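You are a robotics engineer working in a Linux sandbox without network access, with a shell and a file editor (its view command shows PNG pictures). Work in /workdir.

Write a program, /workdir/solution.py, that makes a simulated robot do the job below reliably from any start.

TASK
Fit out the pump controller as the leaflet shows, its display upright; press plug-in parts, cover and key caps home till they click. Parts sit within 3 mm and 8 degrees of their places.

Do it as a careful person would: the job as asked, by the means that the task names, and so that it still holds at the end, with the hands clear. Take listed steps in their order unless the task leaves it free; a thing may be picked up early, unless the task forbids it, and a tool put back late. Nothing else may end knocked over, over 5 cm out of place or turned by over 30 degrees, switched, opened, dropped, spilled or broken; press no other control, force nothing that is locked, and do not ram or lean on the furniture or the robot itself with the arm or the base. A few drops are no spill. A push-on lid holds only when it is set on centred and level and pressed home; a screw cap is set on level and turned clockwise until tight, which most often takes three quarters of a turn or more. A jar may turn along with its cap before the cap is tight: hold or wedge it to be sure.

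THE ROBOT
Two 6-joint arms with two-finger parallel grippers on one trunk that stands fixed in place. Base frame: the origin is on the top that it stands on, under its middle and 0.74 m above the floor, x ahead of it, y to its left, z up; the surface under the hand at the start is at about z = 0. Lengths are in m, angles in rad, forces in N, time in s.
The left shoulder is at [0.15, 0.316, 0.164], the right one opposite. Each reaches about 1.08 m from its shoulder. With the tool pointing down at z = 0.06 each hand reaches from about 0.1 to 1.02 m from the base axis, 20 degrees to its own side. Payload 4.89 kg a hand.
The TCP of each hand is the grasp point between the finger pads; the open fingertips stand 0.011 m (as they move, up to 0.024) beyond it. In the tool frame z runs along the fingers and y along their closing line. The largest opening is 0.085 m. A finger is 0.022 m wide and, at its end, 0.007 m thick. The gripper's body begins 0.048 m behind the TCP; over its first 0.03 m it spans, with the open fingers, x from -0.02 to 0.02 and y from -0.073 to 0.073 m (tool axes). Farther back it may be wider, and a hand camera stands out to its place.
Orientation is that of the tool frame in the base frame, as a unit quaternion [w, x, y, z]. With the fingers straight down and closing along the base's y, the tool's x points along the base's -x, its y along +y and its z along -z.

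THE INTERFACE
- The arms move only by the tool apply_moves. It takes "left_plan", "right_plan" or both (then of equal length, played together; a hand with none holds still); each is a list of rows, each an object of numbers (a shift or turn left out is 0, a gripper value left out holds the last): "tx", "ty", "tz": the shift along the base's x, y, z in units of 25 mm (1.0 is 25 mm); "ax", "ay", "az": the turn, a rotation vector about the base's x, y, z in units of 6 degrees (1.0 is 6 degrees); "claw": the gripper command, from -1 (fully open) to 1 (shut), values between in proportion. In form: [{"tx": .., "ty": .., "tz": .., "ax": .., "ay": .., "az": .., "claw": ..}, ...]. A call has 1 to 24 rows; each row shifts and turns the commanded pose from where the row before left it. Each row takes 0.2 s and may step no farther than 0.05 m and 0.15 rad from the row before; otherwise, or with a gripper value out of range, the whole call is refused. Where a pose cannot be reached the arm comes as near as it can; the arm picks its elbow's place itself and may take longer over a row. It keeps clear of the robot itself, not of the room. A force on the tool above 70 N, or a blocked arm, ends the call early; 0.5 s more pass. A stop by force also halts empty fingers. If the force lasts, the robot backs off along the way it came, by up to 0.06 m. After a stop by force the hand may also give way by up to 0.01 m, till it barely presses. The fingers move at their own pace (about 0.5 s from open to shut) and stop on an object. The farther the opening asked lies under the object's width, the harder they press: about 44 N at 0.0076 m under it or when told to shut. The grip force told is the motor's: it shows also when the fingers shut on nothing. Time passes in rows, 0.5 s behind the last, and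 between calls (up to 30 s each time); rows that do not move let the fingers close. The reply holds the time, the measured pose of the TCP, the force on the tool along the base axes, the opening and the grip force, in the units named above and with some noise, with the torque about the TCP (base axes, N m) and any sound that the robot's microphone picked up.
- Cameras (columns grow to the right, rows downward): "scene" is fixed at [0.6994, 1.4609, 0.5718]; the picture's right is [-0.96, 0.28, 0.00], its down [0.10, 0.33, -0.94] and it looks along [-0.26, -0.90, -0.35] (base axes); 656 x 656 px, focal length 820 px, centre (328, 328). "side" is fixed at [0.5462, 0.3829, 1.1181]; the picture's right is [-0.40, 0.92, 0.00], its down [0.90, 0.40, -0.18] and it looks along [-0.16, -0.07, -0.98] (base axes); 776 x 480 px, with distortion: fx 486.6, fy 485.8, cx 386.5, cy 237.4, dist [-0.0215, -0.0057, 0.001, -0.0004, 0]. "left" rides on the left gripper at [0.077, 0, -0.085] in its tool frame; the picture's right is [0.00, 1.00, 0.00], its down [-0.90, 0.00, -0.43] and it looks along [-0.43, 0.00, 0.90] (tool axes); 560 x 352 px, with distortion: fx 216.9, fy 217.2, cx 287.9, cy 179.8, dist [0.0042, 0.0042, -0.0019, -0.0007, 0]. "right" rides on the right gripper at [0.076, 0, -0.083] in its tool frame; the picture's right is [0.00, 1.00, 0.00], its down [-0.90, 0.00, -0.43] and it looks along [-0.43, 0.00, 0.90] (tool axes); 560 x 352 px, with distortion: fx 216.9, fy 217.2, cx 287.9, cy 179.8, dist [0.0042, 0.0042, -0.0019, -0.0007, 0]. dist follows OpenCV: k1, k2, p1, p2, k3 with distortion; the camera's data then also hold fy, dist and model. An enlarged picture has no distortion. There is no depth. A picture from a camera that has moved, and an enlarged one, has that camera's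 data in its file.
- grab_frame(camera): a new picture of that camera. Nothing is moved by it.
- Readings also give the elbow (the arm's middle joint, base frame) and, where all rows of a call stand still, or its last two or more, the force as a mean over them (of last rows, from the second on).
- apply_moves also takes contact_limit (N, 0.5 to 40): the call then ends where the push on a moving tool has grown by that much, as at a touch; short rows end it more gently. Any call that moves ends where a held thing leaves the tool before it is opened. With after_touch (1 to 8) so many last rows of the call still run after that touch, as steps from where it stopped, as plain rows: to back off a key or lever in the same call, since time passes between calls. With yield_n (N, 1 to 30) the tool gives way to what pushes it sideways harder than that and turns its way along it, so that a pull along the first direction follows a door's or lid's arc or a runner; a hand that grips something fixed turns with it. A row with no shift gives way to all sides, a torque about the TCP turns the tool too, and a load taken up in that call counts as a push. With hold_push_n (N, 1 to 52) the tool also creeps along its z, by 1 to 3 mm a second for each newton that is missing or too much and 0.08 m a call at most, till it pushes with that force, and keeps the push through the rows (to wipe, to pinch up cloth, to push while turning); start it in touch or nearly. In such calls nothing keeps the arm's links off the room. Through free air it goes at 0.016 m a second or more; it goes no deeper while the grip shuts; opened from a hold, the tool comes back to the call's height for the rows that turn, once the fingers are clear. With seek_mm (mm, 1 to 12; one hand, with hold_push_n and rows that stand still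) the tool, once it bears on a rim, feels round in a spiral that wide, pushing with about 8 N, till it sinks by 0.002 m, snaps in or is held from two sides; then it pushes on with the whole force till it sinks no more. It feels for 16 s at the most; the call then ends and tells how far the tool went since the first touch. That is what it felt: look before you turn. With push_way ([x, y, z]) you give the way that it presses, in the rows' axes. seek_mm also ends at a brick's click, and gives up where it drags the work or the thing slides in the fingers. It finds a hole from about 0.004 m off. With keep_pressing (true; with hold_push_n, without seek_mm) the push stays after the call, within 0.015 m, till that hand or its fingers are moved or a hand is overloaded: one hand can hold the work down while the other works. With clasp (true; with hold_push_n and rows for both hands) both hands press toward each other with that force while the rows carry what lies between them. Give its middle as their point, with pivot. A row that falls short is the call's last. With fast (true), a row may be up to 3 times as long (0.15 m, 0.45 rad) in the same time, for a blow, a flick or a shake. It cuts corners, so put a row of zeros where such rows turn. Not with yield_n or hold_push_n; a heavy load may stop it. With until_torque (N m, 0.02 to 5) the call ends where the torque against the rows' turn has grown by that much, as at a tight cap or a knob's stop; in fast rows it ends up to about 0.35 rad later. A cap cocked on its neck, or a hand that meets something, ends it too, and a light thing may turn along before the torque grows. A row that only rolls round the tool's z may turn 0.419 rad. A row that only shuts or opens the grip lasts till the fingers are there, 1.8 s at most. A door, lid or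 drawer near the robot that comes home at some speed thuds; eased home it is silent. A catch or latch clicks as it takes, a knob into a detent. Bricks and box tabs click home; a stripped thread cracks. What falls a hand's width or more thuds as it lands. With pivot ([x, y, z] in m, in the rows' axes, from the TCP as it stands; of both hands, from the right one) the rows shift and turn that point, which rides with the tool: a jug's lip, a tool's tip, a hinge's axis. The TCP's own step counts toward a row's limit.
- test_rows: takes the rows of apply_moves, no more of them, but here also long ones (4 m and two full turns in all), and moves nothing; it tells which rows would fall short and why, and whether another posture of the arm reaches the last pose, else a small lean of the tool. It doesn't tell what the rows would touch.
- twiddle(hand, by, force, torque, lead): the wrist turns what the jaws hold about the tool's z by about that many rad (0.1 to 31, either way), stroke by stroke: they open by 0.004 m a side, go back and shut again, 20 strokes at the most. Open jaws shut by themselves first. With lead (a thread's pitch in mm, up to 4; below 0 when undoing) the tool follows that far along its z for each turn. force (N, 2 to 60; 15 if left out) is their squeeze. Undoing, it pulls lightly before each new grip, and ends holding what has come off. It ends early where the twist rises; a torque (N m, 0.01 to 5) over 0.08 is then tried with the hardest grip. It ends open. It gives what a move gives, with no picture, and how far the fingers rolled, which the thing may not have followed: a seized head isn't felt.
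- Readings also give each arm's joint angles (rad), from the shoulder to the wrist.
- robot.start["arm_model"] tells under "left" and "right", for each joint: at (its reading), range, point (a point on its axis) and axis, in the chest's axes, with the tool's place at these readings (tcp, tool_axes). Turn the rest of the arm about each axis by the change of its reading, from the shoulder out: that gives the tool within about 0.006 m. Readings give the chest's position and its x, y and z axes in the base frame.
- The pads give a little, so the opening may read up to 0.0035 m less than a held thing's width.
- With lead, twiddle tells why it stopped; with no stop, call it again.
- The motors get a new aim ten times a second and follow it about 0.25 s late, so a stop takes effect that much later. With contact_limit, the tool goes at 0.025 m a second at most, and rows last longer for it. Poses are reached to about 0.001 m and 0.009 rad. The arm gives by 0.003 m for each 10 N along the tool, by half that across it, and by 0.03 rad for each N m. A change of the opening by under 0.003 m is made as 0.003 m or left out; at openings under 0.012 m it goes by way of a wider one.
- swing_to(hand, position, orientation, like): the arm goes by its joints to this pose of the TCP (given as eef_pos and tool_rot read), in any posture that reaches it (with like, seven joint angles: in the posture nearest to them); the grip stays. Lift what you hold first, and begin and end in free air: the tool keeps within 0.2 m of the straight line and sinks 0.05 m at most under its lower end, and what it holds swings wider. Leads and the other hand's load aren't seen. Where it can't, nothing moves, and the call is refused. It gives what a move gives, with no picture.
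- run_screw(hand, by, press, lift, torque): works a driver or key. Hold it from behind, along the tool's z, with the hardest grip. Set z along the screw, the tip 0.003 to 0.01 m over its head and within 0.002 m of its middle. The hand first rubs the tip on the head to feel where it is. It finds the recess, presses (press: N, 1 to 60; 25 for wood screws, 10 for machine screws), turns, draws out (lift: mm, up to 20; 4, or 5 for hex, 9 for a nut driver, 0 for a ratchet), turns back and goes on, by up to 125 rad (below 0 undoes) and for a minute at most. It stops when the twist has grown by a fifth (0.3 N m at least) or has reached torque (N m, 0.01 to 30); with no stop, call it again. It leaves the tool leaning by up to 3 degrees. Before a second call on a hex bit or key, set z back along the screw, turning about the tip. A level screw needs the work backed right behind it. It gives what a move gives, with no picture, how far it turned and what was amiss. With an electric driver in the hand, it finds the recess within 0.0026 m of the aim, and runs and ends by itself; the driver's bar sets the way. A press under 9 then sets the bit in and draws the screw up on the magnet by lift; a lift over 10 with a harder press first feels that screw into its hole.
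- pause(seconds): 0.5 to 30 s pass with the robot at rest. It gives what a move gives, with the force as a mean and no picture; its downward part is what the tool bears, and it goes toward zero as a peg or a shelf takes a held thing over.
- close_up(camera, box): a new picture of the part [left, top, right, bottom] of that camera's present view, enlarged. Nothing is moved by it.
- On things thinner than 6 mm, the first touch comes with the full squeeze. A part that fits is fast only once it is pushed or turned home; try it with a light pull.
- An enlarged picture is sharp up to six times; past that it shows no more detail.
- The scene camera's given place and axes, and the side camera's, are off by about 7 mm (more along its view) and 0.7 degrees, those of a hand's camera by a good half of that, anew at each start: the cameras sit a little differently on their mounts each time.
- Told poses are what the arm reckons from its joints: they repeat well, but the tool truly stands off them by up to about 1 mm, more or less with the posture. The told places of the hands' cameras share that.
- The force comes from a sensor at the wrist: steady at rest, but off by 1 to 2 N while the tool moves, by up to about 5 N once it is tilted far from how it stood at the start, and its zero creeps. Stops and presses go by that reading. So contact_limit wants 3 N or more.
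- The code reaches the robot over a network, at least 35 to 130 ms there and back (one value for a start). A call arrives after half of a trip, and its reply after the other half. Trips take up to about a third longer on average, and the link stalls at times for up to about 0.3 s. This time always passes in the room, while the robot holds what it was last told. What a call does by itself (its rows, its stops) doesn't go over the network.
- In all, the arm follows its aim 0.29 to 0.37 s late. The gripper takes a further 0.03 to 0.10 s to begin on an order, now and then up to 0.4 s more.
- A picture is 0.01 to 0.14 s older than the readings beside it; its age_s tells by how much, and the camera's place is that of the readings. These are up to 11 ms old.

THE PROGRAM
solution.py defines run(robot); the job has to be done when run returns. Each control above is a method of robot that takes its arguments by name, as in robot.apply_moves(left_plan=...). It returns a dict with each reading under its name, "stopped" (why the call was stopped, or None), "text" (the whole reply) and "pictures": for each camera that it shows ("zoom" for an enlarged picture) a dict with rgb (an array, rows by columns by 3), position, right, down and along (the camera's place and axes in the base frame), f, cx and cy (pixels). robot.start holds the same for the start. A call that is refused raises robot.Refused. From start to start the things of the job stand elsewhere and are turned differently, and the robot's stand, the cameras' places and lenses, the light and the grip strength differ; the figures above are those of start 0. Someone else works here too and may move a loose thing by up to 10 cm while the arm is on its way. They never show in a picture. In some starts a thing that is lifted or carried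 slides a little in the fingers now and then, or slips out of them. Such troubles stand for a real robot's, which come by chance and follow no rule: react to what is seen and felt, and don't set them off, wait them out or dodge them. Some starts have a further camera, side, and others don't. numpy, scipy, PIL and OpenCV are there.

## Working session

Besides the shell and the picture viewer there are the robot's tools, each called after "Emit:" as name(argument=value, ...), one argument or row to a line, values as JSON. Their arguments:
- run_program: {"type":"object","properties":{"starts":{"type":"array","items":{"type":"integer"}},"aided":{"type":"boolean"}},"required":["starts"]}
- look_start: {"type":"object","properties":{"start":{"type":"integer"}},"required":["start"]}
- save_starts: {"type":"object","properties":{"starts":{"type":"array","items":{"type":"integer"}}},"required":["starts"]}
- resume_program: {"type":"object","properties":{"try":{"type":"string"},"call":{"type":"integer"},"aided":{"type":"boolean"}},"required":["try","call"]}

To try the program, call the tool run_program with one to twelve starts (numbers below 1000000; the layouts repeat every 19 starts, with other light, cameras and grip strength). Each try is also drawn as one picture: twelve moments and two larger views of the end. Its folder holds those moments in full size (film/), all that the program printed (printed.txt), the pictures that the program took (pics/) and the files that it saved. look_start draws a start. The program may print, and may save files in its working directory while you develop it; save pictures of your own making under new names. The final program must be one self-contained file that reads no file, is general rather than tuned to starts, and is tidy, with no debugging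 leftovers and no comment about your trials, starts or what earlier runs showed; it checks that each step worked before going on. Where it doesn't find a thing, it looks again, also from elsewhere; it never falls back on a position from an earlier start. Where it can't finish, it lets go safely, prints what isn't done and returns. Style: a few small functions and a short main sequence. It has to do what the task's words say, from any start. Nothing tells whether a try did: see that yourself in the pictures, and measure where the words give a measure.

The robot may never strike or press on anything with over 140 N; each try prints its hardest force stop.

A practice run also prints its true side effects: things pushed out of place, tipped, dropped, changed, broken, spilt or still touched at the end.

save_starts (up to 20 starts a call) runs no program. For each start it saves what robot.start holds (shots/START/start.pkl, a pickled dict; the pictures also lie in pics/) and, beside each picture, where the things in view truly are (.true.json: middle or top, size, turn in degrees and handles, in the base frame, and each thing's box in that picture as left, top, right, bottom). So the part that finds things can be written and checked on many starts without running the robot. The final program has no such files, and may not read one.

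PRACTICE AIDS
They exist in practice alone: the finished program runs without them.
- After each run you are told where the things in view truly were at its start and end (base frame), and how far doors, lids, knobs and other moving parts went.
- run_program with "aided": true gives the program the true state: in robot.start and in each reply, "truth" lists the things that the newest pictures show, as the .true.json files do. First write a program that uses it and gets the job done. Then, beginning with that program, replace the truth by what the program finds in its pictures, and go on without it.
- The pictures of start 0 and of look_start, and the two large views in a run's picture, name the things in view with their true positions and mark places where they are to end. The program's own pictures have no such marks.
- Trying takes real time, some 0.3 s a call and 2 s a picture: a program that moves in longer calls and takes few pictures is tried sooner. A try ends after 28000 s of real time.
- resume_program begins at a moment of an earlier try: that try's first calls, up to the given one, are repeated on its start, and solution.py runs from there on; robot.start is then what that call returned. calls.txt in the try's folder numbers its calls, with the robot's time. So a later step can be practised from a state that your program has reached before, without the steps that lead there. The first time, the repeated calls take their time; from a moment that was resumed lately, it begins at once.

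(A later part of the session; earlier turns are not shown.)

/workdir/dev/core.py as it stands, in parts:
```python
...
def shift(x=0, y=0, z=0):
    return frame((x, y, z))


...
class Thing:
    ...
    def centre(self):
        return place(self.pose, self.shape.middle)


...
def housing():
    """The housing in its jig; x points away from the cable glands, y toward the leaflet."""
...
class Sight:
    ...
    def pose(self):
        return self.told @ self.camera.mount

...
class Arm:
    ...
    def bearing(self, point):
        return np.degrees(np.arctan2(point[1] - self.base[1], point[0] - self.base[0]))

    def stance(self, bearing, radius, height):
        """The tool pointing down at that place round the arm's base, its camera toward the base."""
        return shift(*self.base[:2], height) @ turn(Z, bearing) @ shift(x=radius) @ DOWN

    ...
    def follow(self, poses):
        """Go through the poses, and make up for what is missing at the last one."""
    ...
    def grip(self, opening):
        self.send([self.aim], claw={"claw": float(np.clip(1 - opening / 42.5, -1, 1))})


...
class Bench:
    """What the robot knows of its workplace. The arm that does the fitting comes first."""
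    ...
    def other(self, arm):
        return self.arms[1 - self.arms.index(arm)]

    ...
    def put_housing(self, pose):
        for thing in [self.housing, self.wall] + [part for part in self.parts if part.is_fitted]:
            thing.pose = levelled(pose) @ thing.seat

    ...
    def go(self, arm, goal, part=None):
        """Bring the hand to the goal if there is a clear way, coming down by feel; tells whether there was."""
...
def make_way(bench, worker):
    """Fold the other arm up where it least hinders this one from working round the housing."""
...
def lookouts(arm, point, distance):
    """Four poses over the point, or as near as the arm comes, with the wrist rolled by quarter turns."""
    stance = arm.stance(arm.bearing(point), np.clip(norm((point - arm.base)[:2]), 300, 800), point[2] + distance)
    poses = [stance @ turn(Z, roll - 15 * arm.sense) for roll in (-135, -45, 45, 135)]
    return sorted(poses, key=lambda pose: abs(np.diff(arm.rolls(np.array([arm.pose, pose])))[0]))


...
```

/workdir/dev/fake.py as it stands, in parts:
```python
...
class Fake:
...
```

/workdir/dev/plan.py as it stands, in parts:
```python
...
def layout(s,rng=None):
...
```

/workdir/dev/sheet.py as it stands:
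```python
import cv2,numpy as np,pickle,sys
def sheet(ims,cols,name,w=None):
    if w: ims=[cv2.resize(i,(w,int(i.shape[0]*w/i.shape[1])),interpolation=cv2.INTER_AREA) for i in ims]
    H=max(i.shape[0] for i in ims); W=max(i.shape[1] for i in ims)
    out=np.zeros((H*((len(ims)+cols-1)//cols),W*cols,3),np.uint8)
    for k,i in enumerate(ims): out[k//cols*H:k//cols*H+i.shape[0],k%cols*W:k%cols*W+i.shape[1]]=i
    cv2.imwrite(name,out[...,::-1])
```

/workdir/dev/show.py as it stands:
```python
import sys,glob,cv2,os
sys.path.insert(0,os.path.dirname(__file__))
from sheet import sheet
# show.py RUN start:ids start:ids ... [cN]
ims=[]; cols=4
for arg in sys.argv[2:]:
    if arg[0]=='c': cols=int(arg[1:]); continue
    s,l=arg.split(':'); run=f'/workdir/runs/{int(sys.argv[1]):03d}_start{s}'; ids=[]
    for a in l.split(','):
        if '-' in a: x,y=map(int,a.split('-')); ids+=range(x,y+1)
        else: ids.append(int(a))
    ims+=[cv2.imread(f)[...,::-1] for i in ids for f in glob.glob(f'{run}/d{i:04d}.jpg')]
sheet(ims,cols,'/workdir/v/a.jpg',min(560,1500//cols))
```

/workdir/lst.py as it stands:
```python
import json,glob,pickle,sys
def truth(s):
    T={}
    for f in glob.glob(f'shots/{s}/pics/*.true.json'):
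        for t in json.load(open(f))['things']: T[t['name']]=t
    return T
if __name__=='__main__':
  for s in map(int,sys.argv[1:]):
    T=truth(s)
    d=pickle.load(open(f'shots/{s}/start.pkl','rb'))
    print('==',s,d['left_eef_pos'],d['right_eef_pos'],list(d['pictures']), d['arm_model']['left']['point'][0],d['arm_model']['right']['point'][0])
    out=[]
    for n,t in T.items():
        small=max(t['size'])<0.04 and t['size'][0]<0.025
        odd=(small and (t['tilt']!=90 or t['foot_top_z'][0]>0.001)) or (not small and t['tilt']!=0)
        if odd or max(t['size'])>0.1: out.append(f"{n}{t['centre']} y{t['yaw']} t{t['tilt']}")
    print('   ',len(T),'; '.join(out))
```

```bash
cd /workdir; grep -v "identify.* no \|wide" runs/018_start1/log.txt | sed -n '1,400p' | awk -F'[][|]' '$2>1480' | cut -c1-240 | head -50; grep -n "MISHAP" -B6 -A3 runs/018_start1/log.txt | grep -v identify | head -40 | cut -c1-250
```

```text
[1483|1089] take black key cap left #280 a=0.88 seen [-0.2, 0.2, 0.0] [0.0, 0.0, -0.1] width 12.5/12/24 tool (470.3,118.2,69.2) -z off=0.2 yaw=163.9 held [-0.7, 0.0, 0.3] [-0.0, -0.2, 0.0]
[1486|1092] hold True #281 a=0.92 slid [-0.0, -0.2, -0.0] [0.2, 0.0, 0.0] w=12.5
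[1486|1093] housing #282 [-0.9, 0.7, 0.0] [0.0, 0.0, 0.1]
[1490|1096]   send {'contact_limit': 5} stopped: the force on the tool changed by as much as w heard: None F [1.0, 0.8, -1.1] part in housing (74.9,-34.5,58.0) +z off=0.1 yaw=-15.3 []
[1494|1097]   send {'hold_push_n': 33, 'seek_mm': 3} stopped:  it sank and bears again, or is held from two heard: snap F [0.7, 2.0, 0.8] part in housing (75.0,-33.8,44.1) +z off=0.7 yaw=-15.3 [[0.0002, -0.0004, -0.0009]]
[1497|1100] housing #283 [-0.1, -0.4, 0.0] [0.0, 0.0, -0.3]
[1497|1101] proud #284 1.2669738045661845 a=0.69 
[1497|1101] DONE black key cap cpu 140
[1508|1108] locate white key cap left False ['#285', '#286'] [0.38, 0.53] (425.4,179.1,11.4) +x off=0.1 yaw=-44.6 moved [0.0, 0.0, 0.0] [0.0, 0.0, 0.0]
[1632|1232] identify #380 OK [('white key cap', 0.77)] (480.1,212.9,10.6) +x off=0.4 yaw=-135.2 0.8s
[1653|1241] locate white key cap left False ['#381', '#382'] [0.72, 0.48] (480.1,212.9,10.6) +x off=0.4 yaw=-135.2 moved [0.0, 0.0, 0.0] [0.0, 0.0, 0.0]
[1680|1249] identify #385 OK [('white key cap', 0.84)] (530.5,241.1,5.8) +x off=1.8 yaw=135.1 0.9s
[1701|1259] locate white key cap left False ['#386', '#387'] [0.28, 0.33] (530.5,241.1,5.8) +x off=1.8 yaw=135.1 moved [0.0, 0.0, 0.0] [0.0, 0.0, 0.0]
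[1708|1268] identify #393 OK [('white key cap', 0.79)] (520.5,251.8,31.6) -z off=0.6 yaw=44.8 0.9s
[1724|1275] locate white key cap left True ['#394', '#395'] [0.69, 0.86] (521.1,251.0,8.5) -z off=4.6 yaw=-157.6 moved [0.7, -0.8, -23.1] [4.4, 4.8, 157.6]
[1724|1275] seating_plan white key cap left False 0.0s
[1724|1275] carrying_plan white key cap left False 26.2s
[1765|1279] locate white key cap right True [] [] (521.1,251.0,8.5) -z off=4.6 yaw=-157.6 moved [0.0, 0.0, 0.0] [0.0, 0.0, 0.0]
[1765|1279] carrying_plan white key cap right False 25.4s
[1799|1286] identify #399 OK [('white key cap', 0.79)] (167.3,256.6,-0.0) +z off=0.0 yaw=-127.5 0.6s
[1799|1287] identify #400 OK [('yellow key cap', 0.78)] (381.4,68.6,6.0) +x off=0.0 yaw=12.2 0.6s
[1836|1309] identify #407 OK [('red key cap', 0.87)] (164.6,253.0,6.0) +x off=0.0 yaw=145.8 0.7s
[1848|1317] locate white key cap left True ['#408', '#409'] [0.79, 0.86] (159.3,257.3,-16.7) +z off=2.1 yaw=-112.2 moved [-8.1, 0.7, -16.7] [1.1, 1.8, 15.3]
[1848|1317] seating_plan white key cap left False 0.8s
[1848|1317] carrying_plan white key cap left False 27.4s
[1888|1321] locate white key cap right True [] [] (159.3,257.3,-16.7) +z off=2.1 yaw=-112.2 moved [0.0, 0.0, 0.0] [0.0, 0.0, 0.0]
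[1888|1321] carrying_plan white key cap right False 47.2s
[1919|1322] locate white key cap left True [] [] (159.3,257.3,-16.7) +z off=2.1 yaw=-112.2 moved [0.0, 0.0, 0.0] [0.0, 0.0, 0.0]
[1919|1322] seating_plan white key cap left False 0.8s
[1919|1322] carrying_plan white key cap left False 29.5s
[1950|1323] locate white key cap right True [] [] (159.3,257.3,-16.7) +z off=2.1 yaw=-112.2 moved [0.0, 0.0, 0.0] [0.0, 0.0, 0.0]
[1950|1323] carrying_plan white key cap right False 43.6s
[1981|1324] locate white key cap left True [] [] (159.3,257.3,-16.7) +z off=2.1 yaw=-112.2 moved [0.0, 0.0, 0.0] [0.0, 0.0, 0.0]
[1981|1324] seating_plan white key cap left False 0.5s
[1981|1324] carrying_plan white key cap left False 19.2s
[2002|1325] locate white key cap right True [] [] (159.3,257.3,-16.7) +z off=2.1 yaw=-112.2 moved [0.0, 0.0, 0.0] [0.0, 0.0, 0.0]
[2002|1325] carrying_plan white key cap right False 39.4s
[2040|1333] identify #414 OK [('yellow key cap', 0.78)] (381.4,68.6,6.0) +x off=0.0 yaw=11.0 0.5s
[2040|1334] identify #415 OK [('red key cap', 0.97)] (143.4,267.6,6.0) +x off=0.0 yaw=-34.1 0.8s
[2163|1440] identify #483 OK [('white key cap', 0.84)] (166.0,256.7,0.4) +z off=1.4 yaw=-15.0 0.9s
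[2175|1447] locate white key cap left True ['#484', '#485'] [0.8, 0.9] (159.1,256.9,-16.4) +z off=3.6 yaw=-149.5 moved [-6.9, 0.2, -16.7] [-5.5, 0.8, -134.5]
[2175|1447] seating_plan white key cap left False 0.9s
[2175|1447] carrying_plan white key cap left False 25.8s
[2215|1451] locate white key cap right True [] [] (159.1,256.9,-16.4) +z off=3.6 yaw=-149.5 moved [0.0, 0.0, 0.0] [0.0, 0.0, 0.0]
[2215|1451] carrying_plan white key cap right False 38.2s
[2246|1452] locate white key cap left True [] [] (159.1,256.9,-16.4) +z off=3.6 yaw=-149.5 moved [0.0, 0.0, 0.0] [0.0, 0.0, 0.0]
[2246|1452] seating_plan white key cap left False 0.9s
[2246|1452] carrying_plan white key cap left False 26.1s
[2275|1453] locate white key cap right True [] [] (159.1,256.9,-16.4) +z off=3.6 yaw=-149.5 moved [0.0, 0.0, 0.0] [0.0, 0.0, 0.0]
[2275|1453] carrying_plan white key cap right False 39.9s
176-[560|449]   send {'contact_limit': 3} stopped:  the force on the tool changed by as much as  heard: None F [-0.8, -0.3, 0.5] part in housing (-109.7,-99.1,7.0) +x off=0.3 yaw=-105.1 []
177-[562|451] put green plug (413.1,377.0,7.0) +x off=0.3 yaw=119.8
178-[571|458] locate green plug left True ['#160', '#161'] [0.92, 0.99] (412.4,377.2,7.0) +x off=0.0 yaw=120.2 moved [-0.7, 0.2, 0.0] [0.3, 0.2, 0.4]
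179-[571|458] seating_plan green plug left False 0.0s
180-[585|469] take green plug left #162 a=0.92 seen [0.1, -0.2, -0.1] [0.0, 0.0, -0.2] width 24.0/24/36 tool (398.3,399.1,53.7) -z off=34.8 yaw=120.1 held [-0.4, -0.1, 0.4] [0.3, -0.2, 0.0]
181-[594|472]   send {'contact_limit': 6} stopped: the held thing left the tool; the commanded p heard: None F [-1.0, -1.6, -0.1] part in housing (-112.0,-113.4,24.7) +z off=0.3 yaw=-165.3 []
182:[594|472] MISHAP in put_down something is in the way
183-[603|480] locate green plug left False ['#163', '#164'] [0.2, 0.13] (404.6,388.7,24.7) +z off=0.3 yaw=59.7 moved [0.0, 0.0, 0.0] [0.0, 0.0, 0.0]
184-[609|483] wide #165 left (405.0,388.8,300.1) -z off=0.2 yaw=144.8
--
250-[986|746] proud #214 -0.5880433281266875 a=0.58 
251-[986|746] DONE black relay cpu 102
252-[994|753] locate yellow fuse left True ['#215', '#216'] [0.96, 0.91] (629.7,278.6,6.0) +x off=0.0 yaw=171.1 moved [0.3, -0.2, 0.0] [-0.0, -0.0, -1.0]
253-[994|753] seating_plan yellow fuse left False 0.0s
254-[1008|764] take yellow fuse left #217 a=0.90 seen [-0.1, -0.2, -0.1] [-0.0, 0.0, 0.6] width 18.0/18/30 tool (605.0,281.9,52.0) -z off=35.1 yaw=171.5 held [-0.4, 0.0, -1.0] [0.1, 0.1, -0.1]
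255-[1016|767]   send {'contact_limit': 6} stopped: the held thing left the tool; the commanded p heard: None F [-1.4, -1.9, -0.3] part in housing (-133.6,135.4,47.5) +z off=0.1 yaw=-165.4 []
256:[1016|767] MISHAP in put_down something is in the way
257-[1026|775] locate yellow fuse left False ['#218', '#219'] [0.09, 0.21] (596.5,229.5,47.5) +z off=0.1 yaw=60.0 moved [0.0, 0.0, 0.0] [0.0, 0.0, 0.0]
258-[1032|778] wide #220 left (596.0,229.5,300.5) -z off=0.2 yaw=130.3
--
695-[2684|1664] carrying_plan white key cap right False 12.3s
696-[2700|1667] locate white key cap left True [] [] (462.4,326.2,5.7) +x off=1.0 yaw=-129.1 moved [0.0, 0.0, 0.0] [0.0, 0.0, 0.0]
697-[2700|1667] seating_plan white key cap left False 0.0s
698-[2700|1667] carrying_plan white key cap left False 12.4s
699-[2714|1668] locate white key cap right True [] [] (462.4,326.2,5.7) +x off=1.0 yaw=-129.1 moved [0.0, 0.0, 0.0] [0.0, 0.0, 0.0]
700-[2714|1668] carrying_plan white key cap right False 12.5s
701:[2714|1668] MISHAP in persist the white key cap could not be fitted
```

```bash
cd /workdir; python3 lst.py 0 1 2 3 4 5 6 7 8 9 10 11 12 13 14 15 16 17 18 | grep -v "^==" | cut -c1-600; python3 - <<'E'
from lst import truth
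for s in range(19):
    T=truth(s)
    print(s, ' '.join(f"{k.replace(' ','')[:8]}:{round(1000*v['centre'][0])},{round(1000*v['centre'][1])},{round(1000*v['centre'][2])}" for k,v in T.items() if 'cap' in k or 'display' in k))
E
```

```text
    16 controller cover[0.413, -0.12, 0.027] y-37.0 t0; controller housing[0.412, 0.235, 0.03] y-135.0 t0
    16 controller cover[0.313, -0.109, 0.027] y-127.0 t0; white key cap[0.174, 0.0, 0.017] y94.0 t0; black parts holder[0.566, 0.389, 0.007] y-135.0 t0
    16 controller cover[0.618, -0.462, 0.027] y-15.0 t0; controller leaflet[0.678, -0.133, 0.133] y-87.0 t0
    16 display module[0.165, 0.136, 0.018] y-39.0 t9; controller cover[0.394, -0.127, 0.027] y19.0 t0; black parts holder[0.566, 0.389, 0.007] y-135.0 t0
    16 controller cover[0.352, -0.12, 0.027] y-124.0 t0; controller leaflet[0.679, 0.063, 0.133] y-135.0 t0
    16 controller cover[0.297, -0.034, 0.027] y-135.0 t0; black parts holder[0.566, 0.389, 0.007] y-135.0 t0
    16 controller cover[0.343, -0.045, 0.027] y-44.0 t0; controller leaflet[0.714, 0.096, 0.133] y-135.0 t0
    16 controller cover[0.403, -0.105, 0.027] y129.0 t0; black parts holder[0.566, 0.389, 0.007] y-135.0 t0
    16 controller cover[0.363, -0.07, 0.027] y129.0 t0; controller leaflet[0.685, 0.093, 0.133] y-135.0 t0
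    16 controller cover[0.393, -0.126, 0.027] y131.0 t0; controller housing[0.412, 0.235, 0.03] y-135.0 t0
    16 controller cover[0.31, -0.082, 0.027] y-37.0 t0; controller leaflet[0.729, 0.146, 0.133] y-138.0 t0
    16 controller cover[0.353, -0.08, 0.027] y128.0 t0; controller leaflet[0.685, 0.093, 0.133] y-135.0 t0
    16 controller cover[0.295, -0.06, 0.027] y39.0 t0; controller leaflet[0.65, 0.036, 0.133] y-134.0 t0
    16 controller cover[0.294, -0.087, 0.027] y148.0 t0; controller leaflet[0.659, 0.068, 0.133] y-131.0 t0
    16 controller cover[0.426, -0.082, 0.027] y-179.0 t0; controller leaflet[0.677, 0.161, 0.133] y-137.0 t0
    16 controller cover[0.338, -0.123, 0.027] y-18.0 t0; grey parts holder[0.212, 0.092, 0.007] y-135.0 t0
    16 display module[0.182, 0.163, 0.018] y-41.0 t9; controller cover[0.265, -0.068, 0.027] y-155.0 t0; controller leaflet[0.642, 0.06, 0.133] y-136.0 t0
    16 controller cover[0.38, -0.055, 0.027] y51.0 t0; controller leaflet[0.685, 0.093, 0.133] y-135.0 t0
    16 controller cover[0.339, -0.134, 0.027] y-78.0 t0; controller leaflet[0.679, 0.075, 0.133] y-132.0 t0
0 whitecap:253,381,28 displaym:179,245,17 redkeyca:61,172,6 yellowke:118,-66,6 whitekey:321,259,6 blackkey:346,95,6
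1 whitecap:246,190,28 displaym:496,129,17 redkeyca:155,260,6 yellowke:395,72,6 whitekey:174,0,17 blackkey:124,292,6
2 whitecap:172,-304,28 displaym:504,-272,17 redkeyca:458,-410,6 yellowke:213,-360,6 whitekey:267,-318,6 blackkey:249,-413,6
3 whitecap:55,152,28 displaym:165,136,18 redkeyca:244,-84,6 yellowke:359,298,6 whitekey:266,-36,6 blackkey:295,284,6
4 whitecap:441,70,28 displaym:154,254,17 redkeyca:297,311,6 yellowke:396,39,6 whitekey:162,191,6 blackkey:32,175,6
5 whitecap:307,366,28 displaym:456,-83,17 redkeyca:123,192,6 yellowke:455,91,6 whitekey:405,24,6 blackkey:155,164,6
6 whitecap:198,219,28 displaym:422,44,17 redkeyca:122,-17,6 yellowke:182,317,6 whitekey:278,274,6 blackkey:474,137,6
7 whitecap:399,76,28 displaym:269,317,17 redkeyca:181,-8,6 yellowke:349,52,6 whitekey:257,199,6 blackkey:110,197,6
8 whitecap:218,-118,28 displaym:486,158,17 redkeyca:87,60,6 yellowke:451,57,6 whitekey:329,100,6 blackkey:128,-29,6
9 whitecap:113,253,28 displaym:122,169,17 redkeyca:568,251,6 yellowke:316,303,6 whitekey:280,192,6 blackkey:143,-103,6
10 whitecap:277,323,28 displaym:330,283,17 redkeyca:324,65,6 yellowke:388,371,6 whitekey:121,120,6 blackkey:420,72,6
11 whitecap:242,237,28 displaym:475,116,17 redkeyca:125,169,6 yellowke:341,72,6 whitekey:151,264,6 blackkey:388,41,6
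12 whitecap:388,65,28 displaym:531,180,17 redkeyca:450,78,6 yellowke:311,304,6 whitekey:128,24,6 blackkey:134,-36,6
13 whitecap:71,89,28 displaym:229,245,17 redkeyca:176,274,6 yellowke:314,296,6 whitekey:-23,71,6 blackkey:122,-127,6
14 whitecap:348,46,28 displaym:88,-39,17 redkeyca:420,111,6 yellowke:217,357,6 whitekey:42,160,6 blackkey:186,202,6
15 whitecap:230,230,28 displaym:516,152,17 redkeyca:152,171,6 yellowke:412,45,6 whitekey:251,294,6 blackkey:182,-32,6
16 whitecap:359,53,28 displaym:182,163,18 redkeyca:243,268,6 yellowke:514,174,6 whitekey:88,139,6 blackkey:223,222,6
17 whitecap:229,284,28 displaym:379,380,17 redkeyca:230,376,6 yellowke:332,297,6 whitekey:437,112,6 blackkey:79,269,6
18 whitecap:383,62,28 displaym:430,90,17 redkeyca:85,56,6 yellowke:173,219,6 whitekey:131,131,6 blackkey:283,250,6
```

```bash
cd /workdir; cat dev/st.py dev/p5.py dev/fake.py; grep -v "identify.* no \|wide" runs/018_start13/log.txt | grep -n "black key cap\|white key cap\|REFUSED\|SURVEY" | cut -c1-220 | head -30
```

```text
# bench from a state dump: st.load(run,start,calls=None)
from fake import *
import glob,re
def state(run,start,calls=None):
    fs=sorted(glob.glob(f'runs/{run:03d}_start{start}/state*.pkl'),key=lambda f:int(re.findall(r'state(\d+)',f)[0]))
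    if calls==0: S=dict(poses=pickle.load(open(f'runs/{run:03d}_start{start}/poses.pkl','rb')),fitted=[])
    else: S=pickle.load(open([f for f in fs if calls is None or int(re.findall(r'state(\d+)',f)[0])<=calls][-1],'rb'))
    b=make(start%19,S['poses'])
    for p in b.parts: p.is_fitted=p.name in S['fitted']
    b.put_housing(b.housing.pose); return b
def thing(b,name): return next(t for t in b.things if t.name==name)
def gaps(b,arm,tool,opening,but=None,limit=15):
    skin=place(tool,gripper_skin(round(opening))); balls=arm.links(tool[None])[0][0]; out={}
    for o in b.obstacles(arm,but):
        d=o.distance(skin); e=o.distance(balls)-arm.RADII; e[:arm.NEAR_BASE]=99
        if d.min()<limit: out[getattr(o,'name','arm')]=(round(float(d.min()),1),gripper_skin(round(opening))[d.argmin()].round().tolist())
        if e.min()<limit+10: out[getattr(o,'name','arm')+'/ball']=(round(float(e.min()),1),int(e.argmin()))
    return out
from st import *
def diag(b,part,ai,n=5):
    arm=b.arms[ai]
    if ai: make_way(b,arm)
    print(part.name,part.centre(),part.pose[:3,2],'other',b.other(arm).pose[:3,3])
    def show(g):
        t=part.pose@g.hand; r=hand_room(b,arm,part,t,g.opening)
        return r,(t[:3,2].round(2).tolist(),t[:3,0].round(2).tolist(),g.width,gaps(b,arm,t,g.opening,part,6),r.round(1),'self',arm.room([t],g.opening,[]).round(),arm.rolls(t[None]).round(),[b.way(arm,x,g.opening) is not None for x in (t@shift(z=-BACK),shift(z=LIFT)@t)] if r>0 else '')
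    for rest in (part.rests[0],part.nearest_rest(part.pose)):
        R=sorted([show(g) for g in (*top_grips(part,part.pose,5),*side_grips(part,part.pose,rest,5,0))],key=lambda x:-x[0])
        for r in R[:n]: print(*r[1])
        print()
    plan=carrying_plan(b,arm,part)
    if plan:
        g,rest=plan; print('plan',show(g)[1],rest[2,:3]); setpose(arm,shift(z=LIFT)@part.pose@g.hand,g.width); arm.held=inv(g.hand)
        print('spots',len(free_spots(b,arm,part))); t=time.time()
        for pose in islice(free_places(b,arm,part,rest),5): print(pose[:3,3],pose[:3,2],b.way(arm,shift(z=LIFT)@pose@g.hand,g.width,part) is not None,round(time.time()-t,1))
        load = place(arm.held, part.shape.skin(part.shape.size.max() / 8))
        for h in (0,30,80,150,250,350): print(h,arm.room([shift(z=h)@arm.pose],g.width,b.obstacles(arm,part),12,load).round(1),gaps(b,arm,shift(z=h)@arm.pose,g.width,part),end='; ')
if __name__=='__main__':
    b=state(int(sys.argv[1]),int(sys.argv[2])); diag(b,thing(b,sys.argv[3]),int(sys.argv[4]))
import sys,pickle,os,copy,time; sys.path.insert(0,'/workdir'); sys.path.insert(0,'/workdir/dev'); os.chdir('/workdir')
import core; from core import *
np.set_printoptions(precision=1,suppress=True,linewidth=200)
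class Fake:
    def __init__(s,start): s.start=pickle.load(open(f'shots/{start}/start.pkl','rb'))
    def test_rows(s,**k): return {}
def setpose(arm,pose,opening=85): arm.pose=arm.aim=pose; arm.opening=opening
Arm.follow=lambda self,poses:setpose(self,poses[-1],self.opening)
Arm.send=lambda self,poses,**k:setpose(self,poses[-1],self.opening) if poses else None
Arm.grip=lambda self,o:setpose(self,self.pose,o)
def make(start,poses):
    b=Bench(Fake(start))
    for t in b.things: t.pose=poses.get(t.name)
    b.put_housing(b.housing.pose); c=b.housing.centre(); b.arms.sort(key=lambda a:norm(a.base-c))
    for a in b.arms: setpose(a,a.stance(a.bearing(a.pose[:3,3]),360,400))
    make_way(b,b.arms[0]); setpose(b.arms[0],lookouts(b.arms[0],c,100)[0]); return b
def why(b,arm,tool,opening,but=None):
    return {getattr(o,'name','arm'):round(float(g),1) for o in b.obstacles(arm,but) for g in [arm.room([tool],opening,[o])[0]] if g<arm.room([tool],opening,[])[0]-1e-6 and g<5}, arm.room([tool],opening,[])[0].round(1)
8:[85|72] identify #22 OK [('display', 0.96), ('capacitor', 0.55), ('black relay', 0.53), ('black key cap', 0.5)] (228.7,245.5,-0.0) +z off=0.0 yaw=32.7 1.5s
9:[85|73] identify #23 OK [('capacitor', 0.91), ('grey plug', 0.57), ('black relay', 0.42), ('white key cap', 0.4), ('black key cap', 0.24)] (69.7,90.0,0.0) +z off=0.0 yaw=29.9 1.9s
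10:[85|74] identify #24 OK [('black key cap', 0.86), ('black relay', 0.4)] (122.7,-139.2,6.0) +x off=0.0 yaw=100.7 0.6s
13:[85|77] identify #27 OK [('grey plug', 0.95), ('white key cap', 0.61)] (538.1,136.7,7.0) +x off=0.0 yaw=158.8 0.7s
16:[85|80] identify #30 OK [('white key cap', 0.99)] (-15.1,82.7,6.0) +x off=0.0 yaw=-131.8 0.4s
22:[114|95] SURVEY missing []
195:[1067|770] locate black key cap left True ['#165'] [0.46] (122.7,-139.2,6.0) +x off=0.0 yaw=100.7 moved [0.0, 0.0, 0.0] [0.0, 0.0, 0.0]
196:[1067|770] seating_plan black key cap left False 0.0s
197:[1067|770] carrying_plan black key cap left False 623.2s
198:[1118|781] locate black key cap right False ['#166', '#167'] [0.46, 0.73] (122.7,-139.2,6.0) +x off=0.0 yaw=100.7 moved [0.0, 0.0, 0.0] [0.0, 0.0, 0.0]
199:[1134|788] locate black key cap left True ['#168'] [0.46] (122.7,-139.2,6.0) +x off=0.0 yaw=100.7 moved [0.0, 0.0, 0.0] [0.0, 0.0, 0.0]
200:[1134|788] seating_plan black key cap left False 0.0s
201:[1134|788] carrying_plan black key cap left False 671.6s
202:[1185|799] locate black key cap right False ['#169', '#170'] [0.37, 0.77] (122.7,-139.2,6.0) +x off=0.0 yaw=100.7 moved [0.0, 0.0, 0.0] [0.0, 0.0, 0.0]
203:[1198|806] identify #172 OK [('black key cap', 0.88)] (122.1,-140.4,6.0) +x off=0.0 yaw=100.6 0.5s
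204:[1198|807] identify #173 OK [('white key cap', 0.94)] (-15.8,82.1,6.0) +x off=0.0 yaw=-131.5 0.6s
207:[1207|813] locate black key cap left True ['#176'] [0.46] (122.1,-140.4,6.0) +x off=0.0 yaw=100.6 moved [0.0, 0.0, 0.0] [0.0, 0.0, 0.0]
208:[1207|813] seating_plan black key cap left False 0.0s
209:[1207|813] carrying_plan black key cap left False 643.4s
210:[1259|824] locate black key cap right False ['#177', '#178'] [0.29, 0.43] (122.1,-140.4,6.0) +x off=0.0 yaw=100.6 moved [0.0, 0.0, 0.0] [0.0, 0.0, 0.0]
211:[1275|831] locate black key cap left True ['#179'] [0.56] (122.1,-140.4,6.0) +x off=0.0 yaw=100.6 moved [0.0, 0.0, 0.0] [0.0, 0.0, 0.0]
212:[1275|831] seating_plan black key cap left False 0.0s
213:[1275|831] carrying_plan black key cap left False 628.7s
214:[1326|842] locate black key cap right False ['#180', '#181'] [0.29, 0.69] (122.1,-140.4,6.0) +x off=0.0 yaw=100.6 moved [0.0, 0.0, 0.0] [0.0, 0.0, 0.0]
215:[1342|849] locate black key cap left True ['#182'] [0.59] (122.1,-140.4,6.0) +x off=0.0 yaw=100.6 moved [0.0, 0.0, 0.0] [0.0, 0.0, 0.0]
216:[1342|849] seating_plan black key cap left False 0.0s
217:[1342|849] carrying_plan black key cap left False 659.5s
218:[1394|860] locate black key cap right False ['#183', '#184'] [0.33, 0.56] (122.1,-140.4,6.0) +x off=0.0 yaw=100.6 moved [0.0, 0.0, 0.0] [0.0, 0.0, 0.0]
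219:[1407|867] identify #186 OK [('black key cap', 0.86)] (122.4,-140.3,6.0) +x off=0.0 yaw=100.7 0.5s
220:[1407|868] identify #187 OK [('white key cap', 0.97)] (-15.6,82.0,6.0) +x off=0.0 yaw=-131.5 0.6s
```

View /workdir/runs/018_start13/film.png

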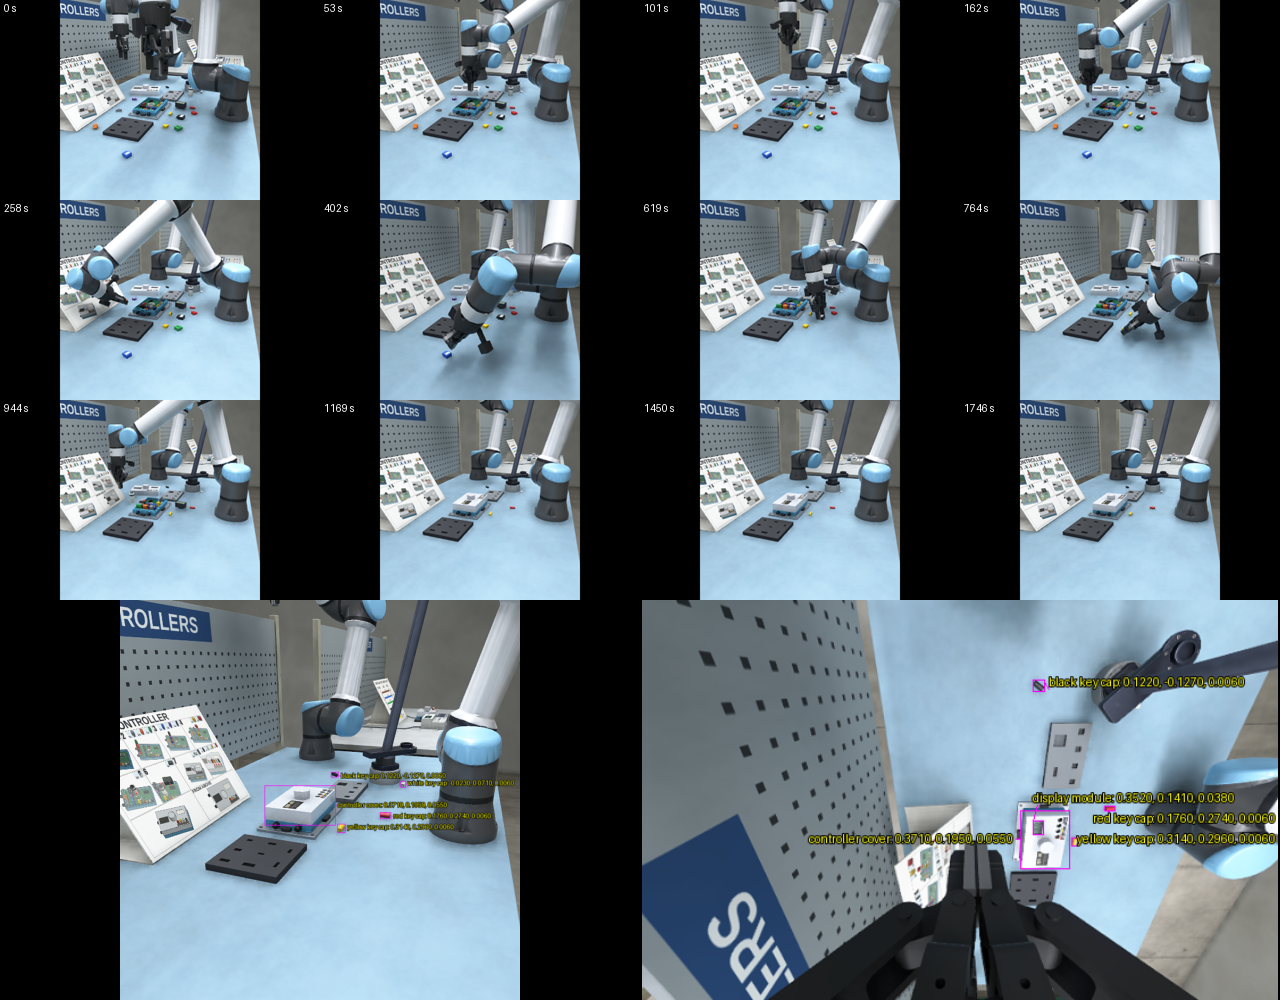

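```bash
cd /workdir; python3 dev/show.py 18 13:165,166,167,169,170,177,178,180,181 c3; grep "mount" runs/018_start*/log.txt | cut -c1-220
```

```text
runs/018_start1/log.txt:[18|17] mount right [0.0, 0.0, 0.0] [0.0, 0.0, 0.0] housing (408.5,227.8,0.0) +z off=0.0 yaw=-134.8 [0.3, 0.28, 0.88]
runs/018_start1/log.txt:[72|50] mount left [2.2, -0.0, -4.7] [-0.1, 0.1, 0.2] housing (406.1,229.5,0.0) +z off=0.0 yaw=-135.1 [0.98, 0.93, 0.97, 0.97, 0.96, 0.96, 0.95, 0.96]
runs/018_start13/log.txt:[20|17] mount right [0.0, 0.0, 0.0] [0.0, 0.0, 0.0] housing (371.6,193.5,0.0) +z off=0.0 yaw=-135.0 [0.34, 0.26, 0.95]
runs/018_start13/log.txt:[73|50] mount left [2.9, -1.6, 2.4] [-0.0, -0.2, 0.0] housing (371.1,194.6,0.0) +z off=0.0 yaw=-135.1 [0.98, 0.97, 1.0, 0.97, 0.96, 0.98, 0.99, 0.97]
runs/018_start2/log.txt:[70|49] mount left [-5.3, -1.6, 7.4] [-0.4, 0.3, -0.4] housing (374.7,-300.2,0.0) +z off=0.0 yaw=-89.9 [0.99, 1.0, 0.97, 0.97, 0.99, 1.0, 0.94, 0.95]
runs/018_start2/log.txt:[138|85] mount right [-1.6, -3.7, -1.4] [0.1, 0.2, -0.5] housing (374.8,-299.5,0.0) +z off=0.0 yaw=-89.9 [1.0, 1.0, 0.99, 1.0, 0.99, 0.99, 0.99, 0.99]
runs/018_start4/log.txt:[66|47] mount right [3.0, 5.6, 13.0] [-0.2, 0.5, -0.3] housing (406.5,230.0,0.0) +z off=0.0 yaw=-135.0 [0.97, 0.97, 0.97, 1.0, 1.0, 0.99, 0.98, 0.99]
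runs/018_start4/log.txt:[127|82] mount left [-3.6, -2.0, -7.6] [0.4, 0.1, -0.3] housing (406.1,229.7,0.0) +z off=0.0 yaw=-134.9 [1.0, 0.96, 0.98, 1.0, 0.98, 0.98, 1.0, 0.97]
runs/018_start6/log.txt:[80|64] mount right [1.4, -4.1, 5.1] [0.1, -0.2, 0.3] housing (406.4,229.9,0.0) +z off=0.0 yaw=-135.0 [0.99, 0.99, 0.9, 0.98, 0.96, 0.97, 1.0, 0.99]
runs/018_start6/log.txt:[140|99] mount left [0.9, 0.6, -5.7] [-0.3, 0.1, 0.7] housing (406.8,229.9,0.0) +z off=0.0 yaw=-135.1 [1.0, 0.97, 1.0, 0.99, 0.98, 0.99, 1.0, 0.98]
runs/018_start7/log.txt:[64|46] mount right [2.0, 0.8, -4.1] [-0.4, 0.1, 0.3] housing (406.9,230.2,0.0) +z off=0.0 yaw=-134.9 [0.98, 0.98, 0.99, 1.0, 1.0, 0.99, 0.99, 1.0]
runs/018_start7/log.txt:[123|81] mount left [-1.5, 1.9, 2.0] [-0.1, -0.1, 0.4] housing (406.4,229.8,0.0) +z off=0.0 yaw=-135.0 [0.99, 0.99, 0.99, 1.0, 0.97, 0.98, 1.0, 0.99]
```

View /workdir/v/a.jpg

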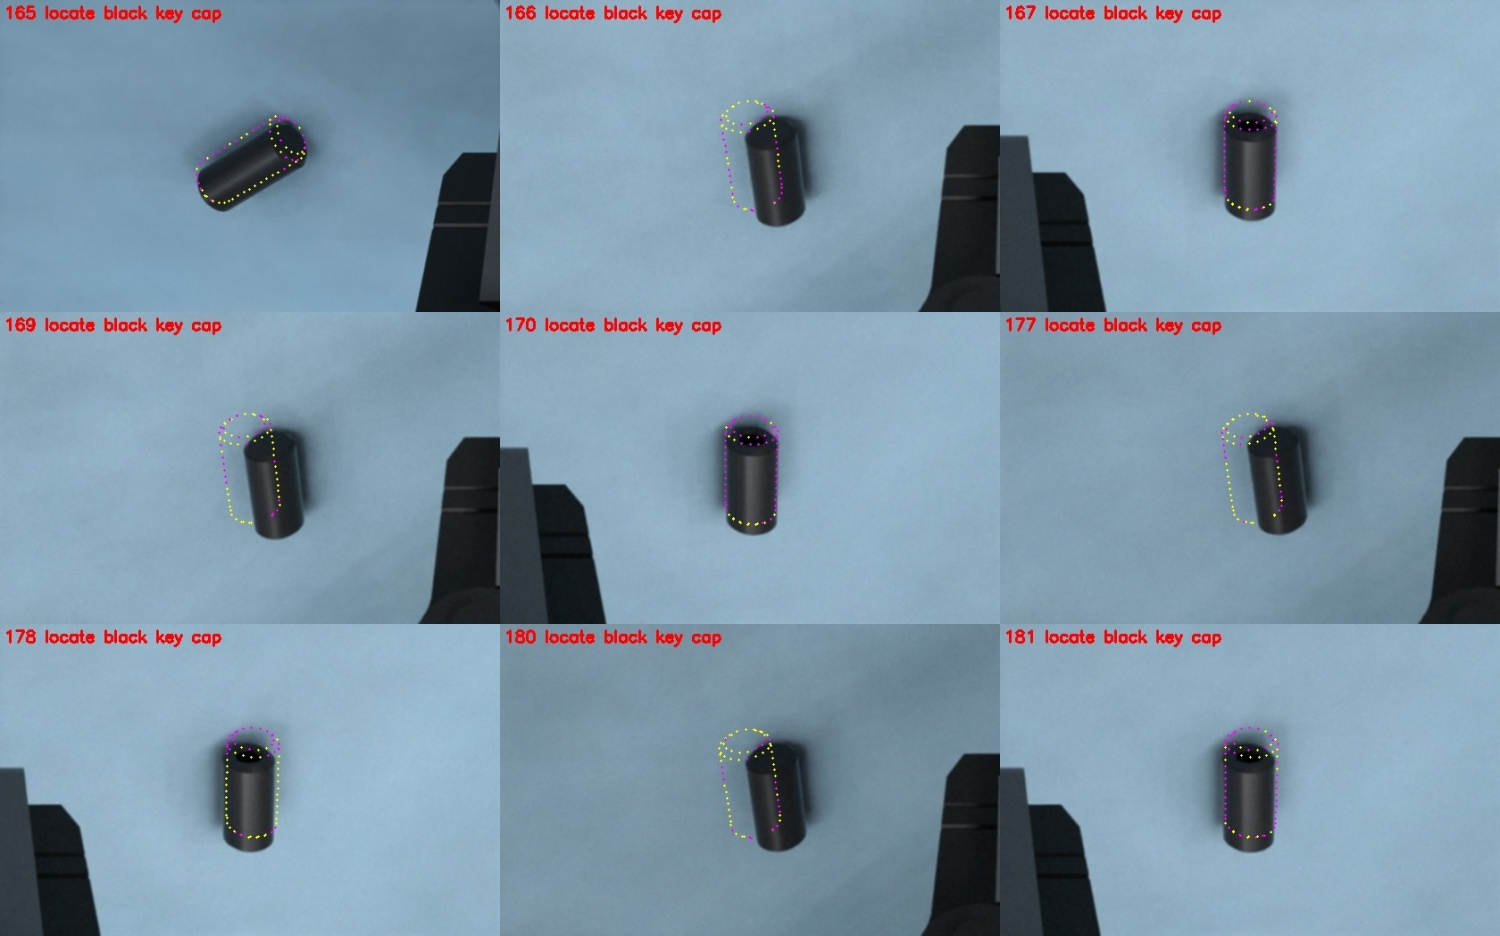

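```bash
cd /workdir; head -8 runs/018_start13/log.txt | cut -c1-200; head -8 runs/018_start1/log.txt | cut -c1-200; cat > dev/c1.py <<'E'
from st import *
from plan import layout
for s in range(19):
    b=Bench(Fake(s)); L=layout(s)
    for arm in b.arms:
        arm.grip(0); arm.follow([shift(z=400 - arm.pose[2, 3]) @ arm.pose]); ok=b.go(arm, arm.stance(arm.bearing(arm.pose[:3, 3]), 360, 400))
    b.put_housing(L['housing']); b.arms.sort(key=lambda arm: norm(arm.base - b.housing.centre()))
    out=[]
    for arm in reversed(b.arms):
        o=b.other(arm); p0=o.pose[:3,3].round(); make_way(b,arm); out.append(f"{o.side} {p0}->{o.pose[:3,3].round()} {arm.side}{arm.pose[:3,3].round()}")
        out.append(''.join('x' if b.go(arm,stand@shift(y=aside*(-1)**k)) else '.' for distance,aside in ((190,70),(65,0)) for k,stand in enumerate(lookouts(arm,b.housing.centre(),distance))))
    print(s,*out)
E
cd dev; OMP_NUM_THREADS=1 python3 c1.py
```

```text
[13|11] wide #1 left (398.1,543.8,400.1) -z off=0.3 yaw=-159.7
[13|12] identify #2 no [('housing', 0.34)] (513.8,369.6,1.3) +z off=0.0 yaw=-45.0 0.4s
[13|13] identify #3 no [('housing', 0.26)] (373.6,1004.5,1.3) +z off=0.0 yaw=135.1 0.4s
[13|14] identify #4 OK [('housing', 0.95)] (371.6,193.5,3.7) +z off=0.1 yaw=-135.0 0.4s
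[20|17] wide #5 right (287.9,-142.1,399.9) -z off=0.0 yaw=-129.5
[20|17] mount right [0.0, 0.0, 0.0] [0.0, 0.0, 0.0] housing (371.6,193.5,0.0) +z off=0.0 yaw=-135.0 [0.34, 0.26, 0.95]
[73|50] wide #6 left (371.8,193.9,91.6) -z off=0.2 yaw=24.1
[73|50] mount left [2.9, -1.6, 2.4] [-0.0, -0.2, 0.0] housing (371.1,194.6,0.0) +z off=0.0 yaw=-135.1 [0.98, 0.97, 1.0, 0.97, 0.96, 0.98, 0.99, 0.97]
[12|11] wide #1 left (403.4,527.8,400.2) -z off=0.2 yaw=-162.5
[12|12] identify #2 no [('housing', 0.3)] (555.5,399.0,-3.4) +z off=0.0 yaw=-44.9 0.4s
[12|13] identify #3 no [('housing', 0.28)] (333.9,959.9,-1.5) +z off=0.2 yaw=-44.4 0.4s
[12|14] identify #4 OK [('housing', 0.88)] (408.5,227.8,-2.1) +z off=0.1 yaw=-134.8 0.4s
[18|17] wide #5 right (263.9,-123.7,400.1) -z off=0.0 yaw=-124.7
[18|17] mount right [0.0, 0.0, 0.0] [0.0, 0.0, 0.0] housing (408.5,227.8,0.0) +z off=0.0 yaw=-134.8 [0.3, 0.28, 0.88]
[72|50] wide #6 left (407.5,229.3,91.6) -z off=0.2 yaw=31.1
[72|50] mount left [2.2, -0.0, -4.7] [-0.1, 0.1, 0.2] housing (406.1,229.5,0.0) +z off=0.0 yaw=-135.1 [0.98, 0.93, 0.97, 0.97, 0.96, 0.96, 0.95, 0.96]
0 left [391. 561. 400.]->[-26. 739. 560.] right[ 271. -128.  400.] xxxxxxxx right [407. 230.  91.]->[ 293. -187.  400.] left[-26. 739. 560.] xxxxxxxx
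1 left [403. 528. 400.]->[-25. 738. 560.] right[ 264. -124.  400.] xxxxxxxx right [407. 230.  91.]->[ 293. -187.  400.] left[-25. 738. 560.] xxxxxxxx
2 right [ 420. -433.  400.]->[ -25. -739.  560.] left[308. 159. 400.] xxxxxxxx left [ 370. -278.   91.]->[ 370. -278.   91.] right[ -25. -739.  560.] ........
3 left [414. 487. 400.]->[-26. 739. 560.] right[ 286. -140.  400.] xxxxxxxx right [407. 230.  91.]->[ 293. -187.  400.] left[-26. 739. 560.] xxxxxxxx
4 left [407. 517. 400.]->[-25. 739. 560.] right[ 307. -158.  400.] xxxxxxxx right [407. 230.  91.]->[ 293. -187.  400.] left[-25. 739. 560.] xxxxxxxx
5 left [413. 489. 400.]->[-25. 739. 560.] right[ 273. -130.  400.] xxxxxxxx right [407. 230.  91.]->[ 293. -187.  400.] left[-25. 739. 560.] xxxxxxxx
6 left [266. 716. 400.]->[-26. 739. 560.] right[ 287. -141.  400.] xxxxxxxx right [407. 230.  91.]->[ 293. -187.  400.] left[-26. 739. 560.] xxxxxxxx
7 left [395. 551. 400.]->[-25. 739. 560.] right[ 265. -124.  400.] xxxxxxxx right [407. 230.  91.]->[ 293. -187.  400.] left[-25. 739. 560.] xxxxxxxx
8 left [382. 581. 400.]->[-26. 739. 560.] right[ 310. -161.  400.] xxxxxxxx right [407. 230.  91.]->[ 293. -186.  400.] left[-26. 739. 560.] xxxxxxxx
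9 left [263. 717. 400.]->[-26. 739. 560.] right[ 309. -160.  400.] xxxxxxxx right [407. 230.  91.]->[ 293. -187.  400.] left[-26. 739. 560.] xxxxxxxx
10 left [402. 533. 400.]->[-25. 739. 560.] right[ 312. -163.  400.] xxxxxxxx right [407. 230.  91.]->[ 293. -187.  400.] left[-25. 739. 560.] xxxxxxxx
11 left [406. 519. 400.]->[-25. 739. 560.] right[ 329. -181.  400.] xxxxxxxx right [407. 230.  91.]->[ 293. -187.  400.] left[-25. 739. 560.] xxxxxxxx
12 left [415. 477. 400.]->[-26. 739. 560.] right[ 331. -183.  400.] xxxxxxxx right [407. 230.  91.]->[ 293. -187.  400.] left[-26. 739. 560.] xxxxxxxx
13 left [398. 545. 400.]->[-26. 739. 560.] right[ 289. -142.  400.] xxxxxxxx right [407. 230.  91.]->[ 293. -186.  400.] left[-26. 739. 560.] xxxxxxxx
14 left [399. 540. 400.]->[-26. 739. 560.] right[ 307. -158.  400.] xxxxxxxx right [407. 230.  91.]->[ 293. -186.  400.] left[-26. 739. 560.] xxxxxxxx
15 left [283. 703. 400.]->[-26. 739. 560.] right[ 274. -131.  400.] xxxxxxxx right [407. 230.  91.]->[ 293. -187.  400.] left[-26. 739. 560.] xxxxxxxx
16 left [404. 527. 400.]->[-25. 739. 560.] right[ 332. -184.  400.] xxxxxxxx right [407. 230.  91.]->[ 293. -187.  400.] left[-25. 739. 560.] xxxxxxxx
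17 left [264. 717. 400.]->[-25. 739. 560.] right[ 307. -158.  400.] xxxxxxxx right [407. 230.  91.]->[ 293. -186.  400.] left[-25. 739. 560.] xxxxxxxx
18 left [420. 438. 400.]->[-25. 739. 560.] right[ 311. -162.  400.] xxxxxxxx right [407. 230.  91.]->[ 293. -187.  400.] left[-25. 739. 560.] xxxxxxxx
```

```bash
cd /workdir; sed -n 1,22p runs/018_start1/calls.txt | cut -c1-260; sed -n 12,22p runs/018_start4/calls.txt | cut -c1-200; head -8 runs/018_start4/log.txt | cut -c1-200; cat dev/plan.py | head -30
```

```text
1 1.4 s apply_moves
2 2.7 s apply_moves
3 2.9 s test_rows
4 4.9 s apply_moves
5 6.2 s apply_moves
6 7.4 s apply_moves
7 7.5 s test_rows
8 10.5 s apply_moves
9 10.7 s test_rows
10 12.3 s apply_moves
11 12.4 s close_up
12 12.7 s close_up
13 13.2 s close_up
14 13.8 s close_up
15 14.3 s test_rows
16 18.1 s apply_moves
17 19.6 s close_up
18 19.8 s test_rows
19 22.2 s apply_moves
20 22.4 s test_rows
21 26.4 s apply_moves
22 26.6 s close_up
12 12.3 s close_up
13 12.8 s close_up
14 13.3 s close_up
15 13.8 s test_rows
16 18.5 s apply_moves
17 18.6 s test_rows
18 22.8 s apply_moves
19 22.8 s close_up
20 23.3 s test_rows
21 27.3 s apply_moves
22 27.3 s close_up
[12|11] wide #1 left (406.6,517.2,399.4) -z off=0.0 yaw=-164.5
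[12|12] identify #2 no [('housing', 0.28)] (541.9,376.2,6.0) +z off=0.1 yaw=44.8 0.4s
[12|13] identify #3 no [('housing', 0.27)] (380.4,964.8,-0.3) +z off=0.1 yaw=-135.7 0.4s
[12|14] identify #4 OK [('housing', 0.91)] (411.4,235.5,-4.2) +z off=0.1 yaw=-135.3 0.4s
[66|47] wide #5 right (405.9,230.7,91.5) -z off=0.3 yaw=1.9
[66|47] mount right [3.0, 5.6, 13.0] [-0.2, 0.5, -0.3] housing (406.5,230.0,0.0) +z off=0.0 yaw=-135.0 [0.97, 0.97, 0.97, 1.0, 1.0, 0.99, 0.98, 0.99]
[127|82] wide #6 left (405.9,229.2,91.0) -z off=0.4 yaw=31.1
[127|82] mount left [-3.6, -2.0, -7.6] [0.4, 0.1, -0.3] housing (406.1,229.7,0.0) +z off=0.0 yaw=-134.9 [1.0, 0.96, 0.98, 1.0, 0.98, 0.98, 1.0, 0.97]
# offline planning test on the layouts
from fake import *
from lst import truth
N={'grey plug':'grey terminal plug','orange plug':'orange terminal plug','green plug':'green terminal plug','flow module':'purple flow module','capacitor':'white capacitor','display':'display module','cover':'controller cover'}
def layout(s,rng=None):
    T=truth(s); P={}
    hy=-90 if s==2 else -135
    hc=np.array(T['controller housing']['centre'])*1000 if 'controller housing' in T else np.array([412,235,0.]) if s!=2 else np.array([370,-270,0.])
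    if 'controller housing' in T: hy=T['controller housing']['yaw']
    H=shift(*hc[:2])@turn(Z,hy)@shift(x=7.5); P['housing']=H
    H0=shift(406.8,230.6)@turn(Z,-135)
    P['black holder']=H@inv(H0)@shift(566.1,389.8)@turn(Z,-135); P['grey holder']=H@inv(H0)@shift(211.9,92.8)@turn(Z,-135)
    lf=furnishings()[0]
    if 'controller leaflet' in T:
        t=T['controller leaflet']; P['leaflet']=shift(*np.array(t['centre'][:2])*1000)@turn(Z,t['yaw'])@lf.rests[0]
    else: P['leaflet']=H@inv(H0)@shift(662,131)@turn(Z,-133)@lf.rests[0]
    for p in parts_in_order():
        t=T.get(N.get(p.name,p.name))
        if t is None: print('no truth',s,p.name); continue
        c=np.array(t['centre'])*1000
        if t['tilt']<45:
            P[p.name]=shift(*c[:2],max(0,c[2]-p.shape.size[2]/2) if t['foot_top_z'][0]>0.002 else 0)@turn(Z,t['yaw']+(90 if p.name=='display' else 0))
        else:
            hz=t['yaw']+(-90 if 'fuse' in p.name else 180); r=p.rests[1]
            P[p.name]=shift(*c[:2])@turn(Z,hz-np.degrees(np.arctan2(r[1,2],r[0,2])))@r
    return P
def sim(s):
    b=make(s,layout(s)); b.put_housing(b.housing.pose); out=[]; t0=time.process_time()
    core.calibrate=lambda b,a:None
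    Bench.look=lambda b,a,*k:b.sight(a,a.pose)
```

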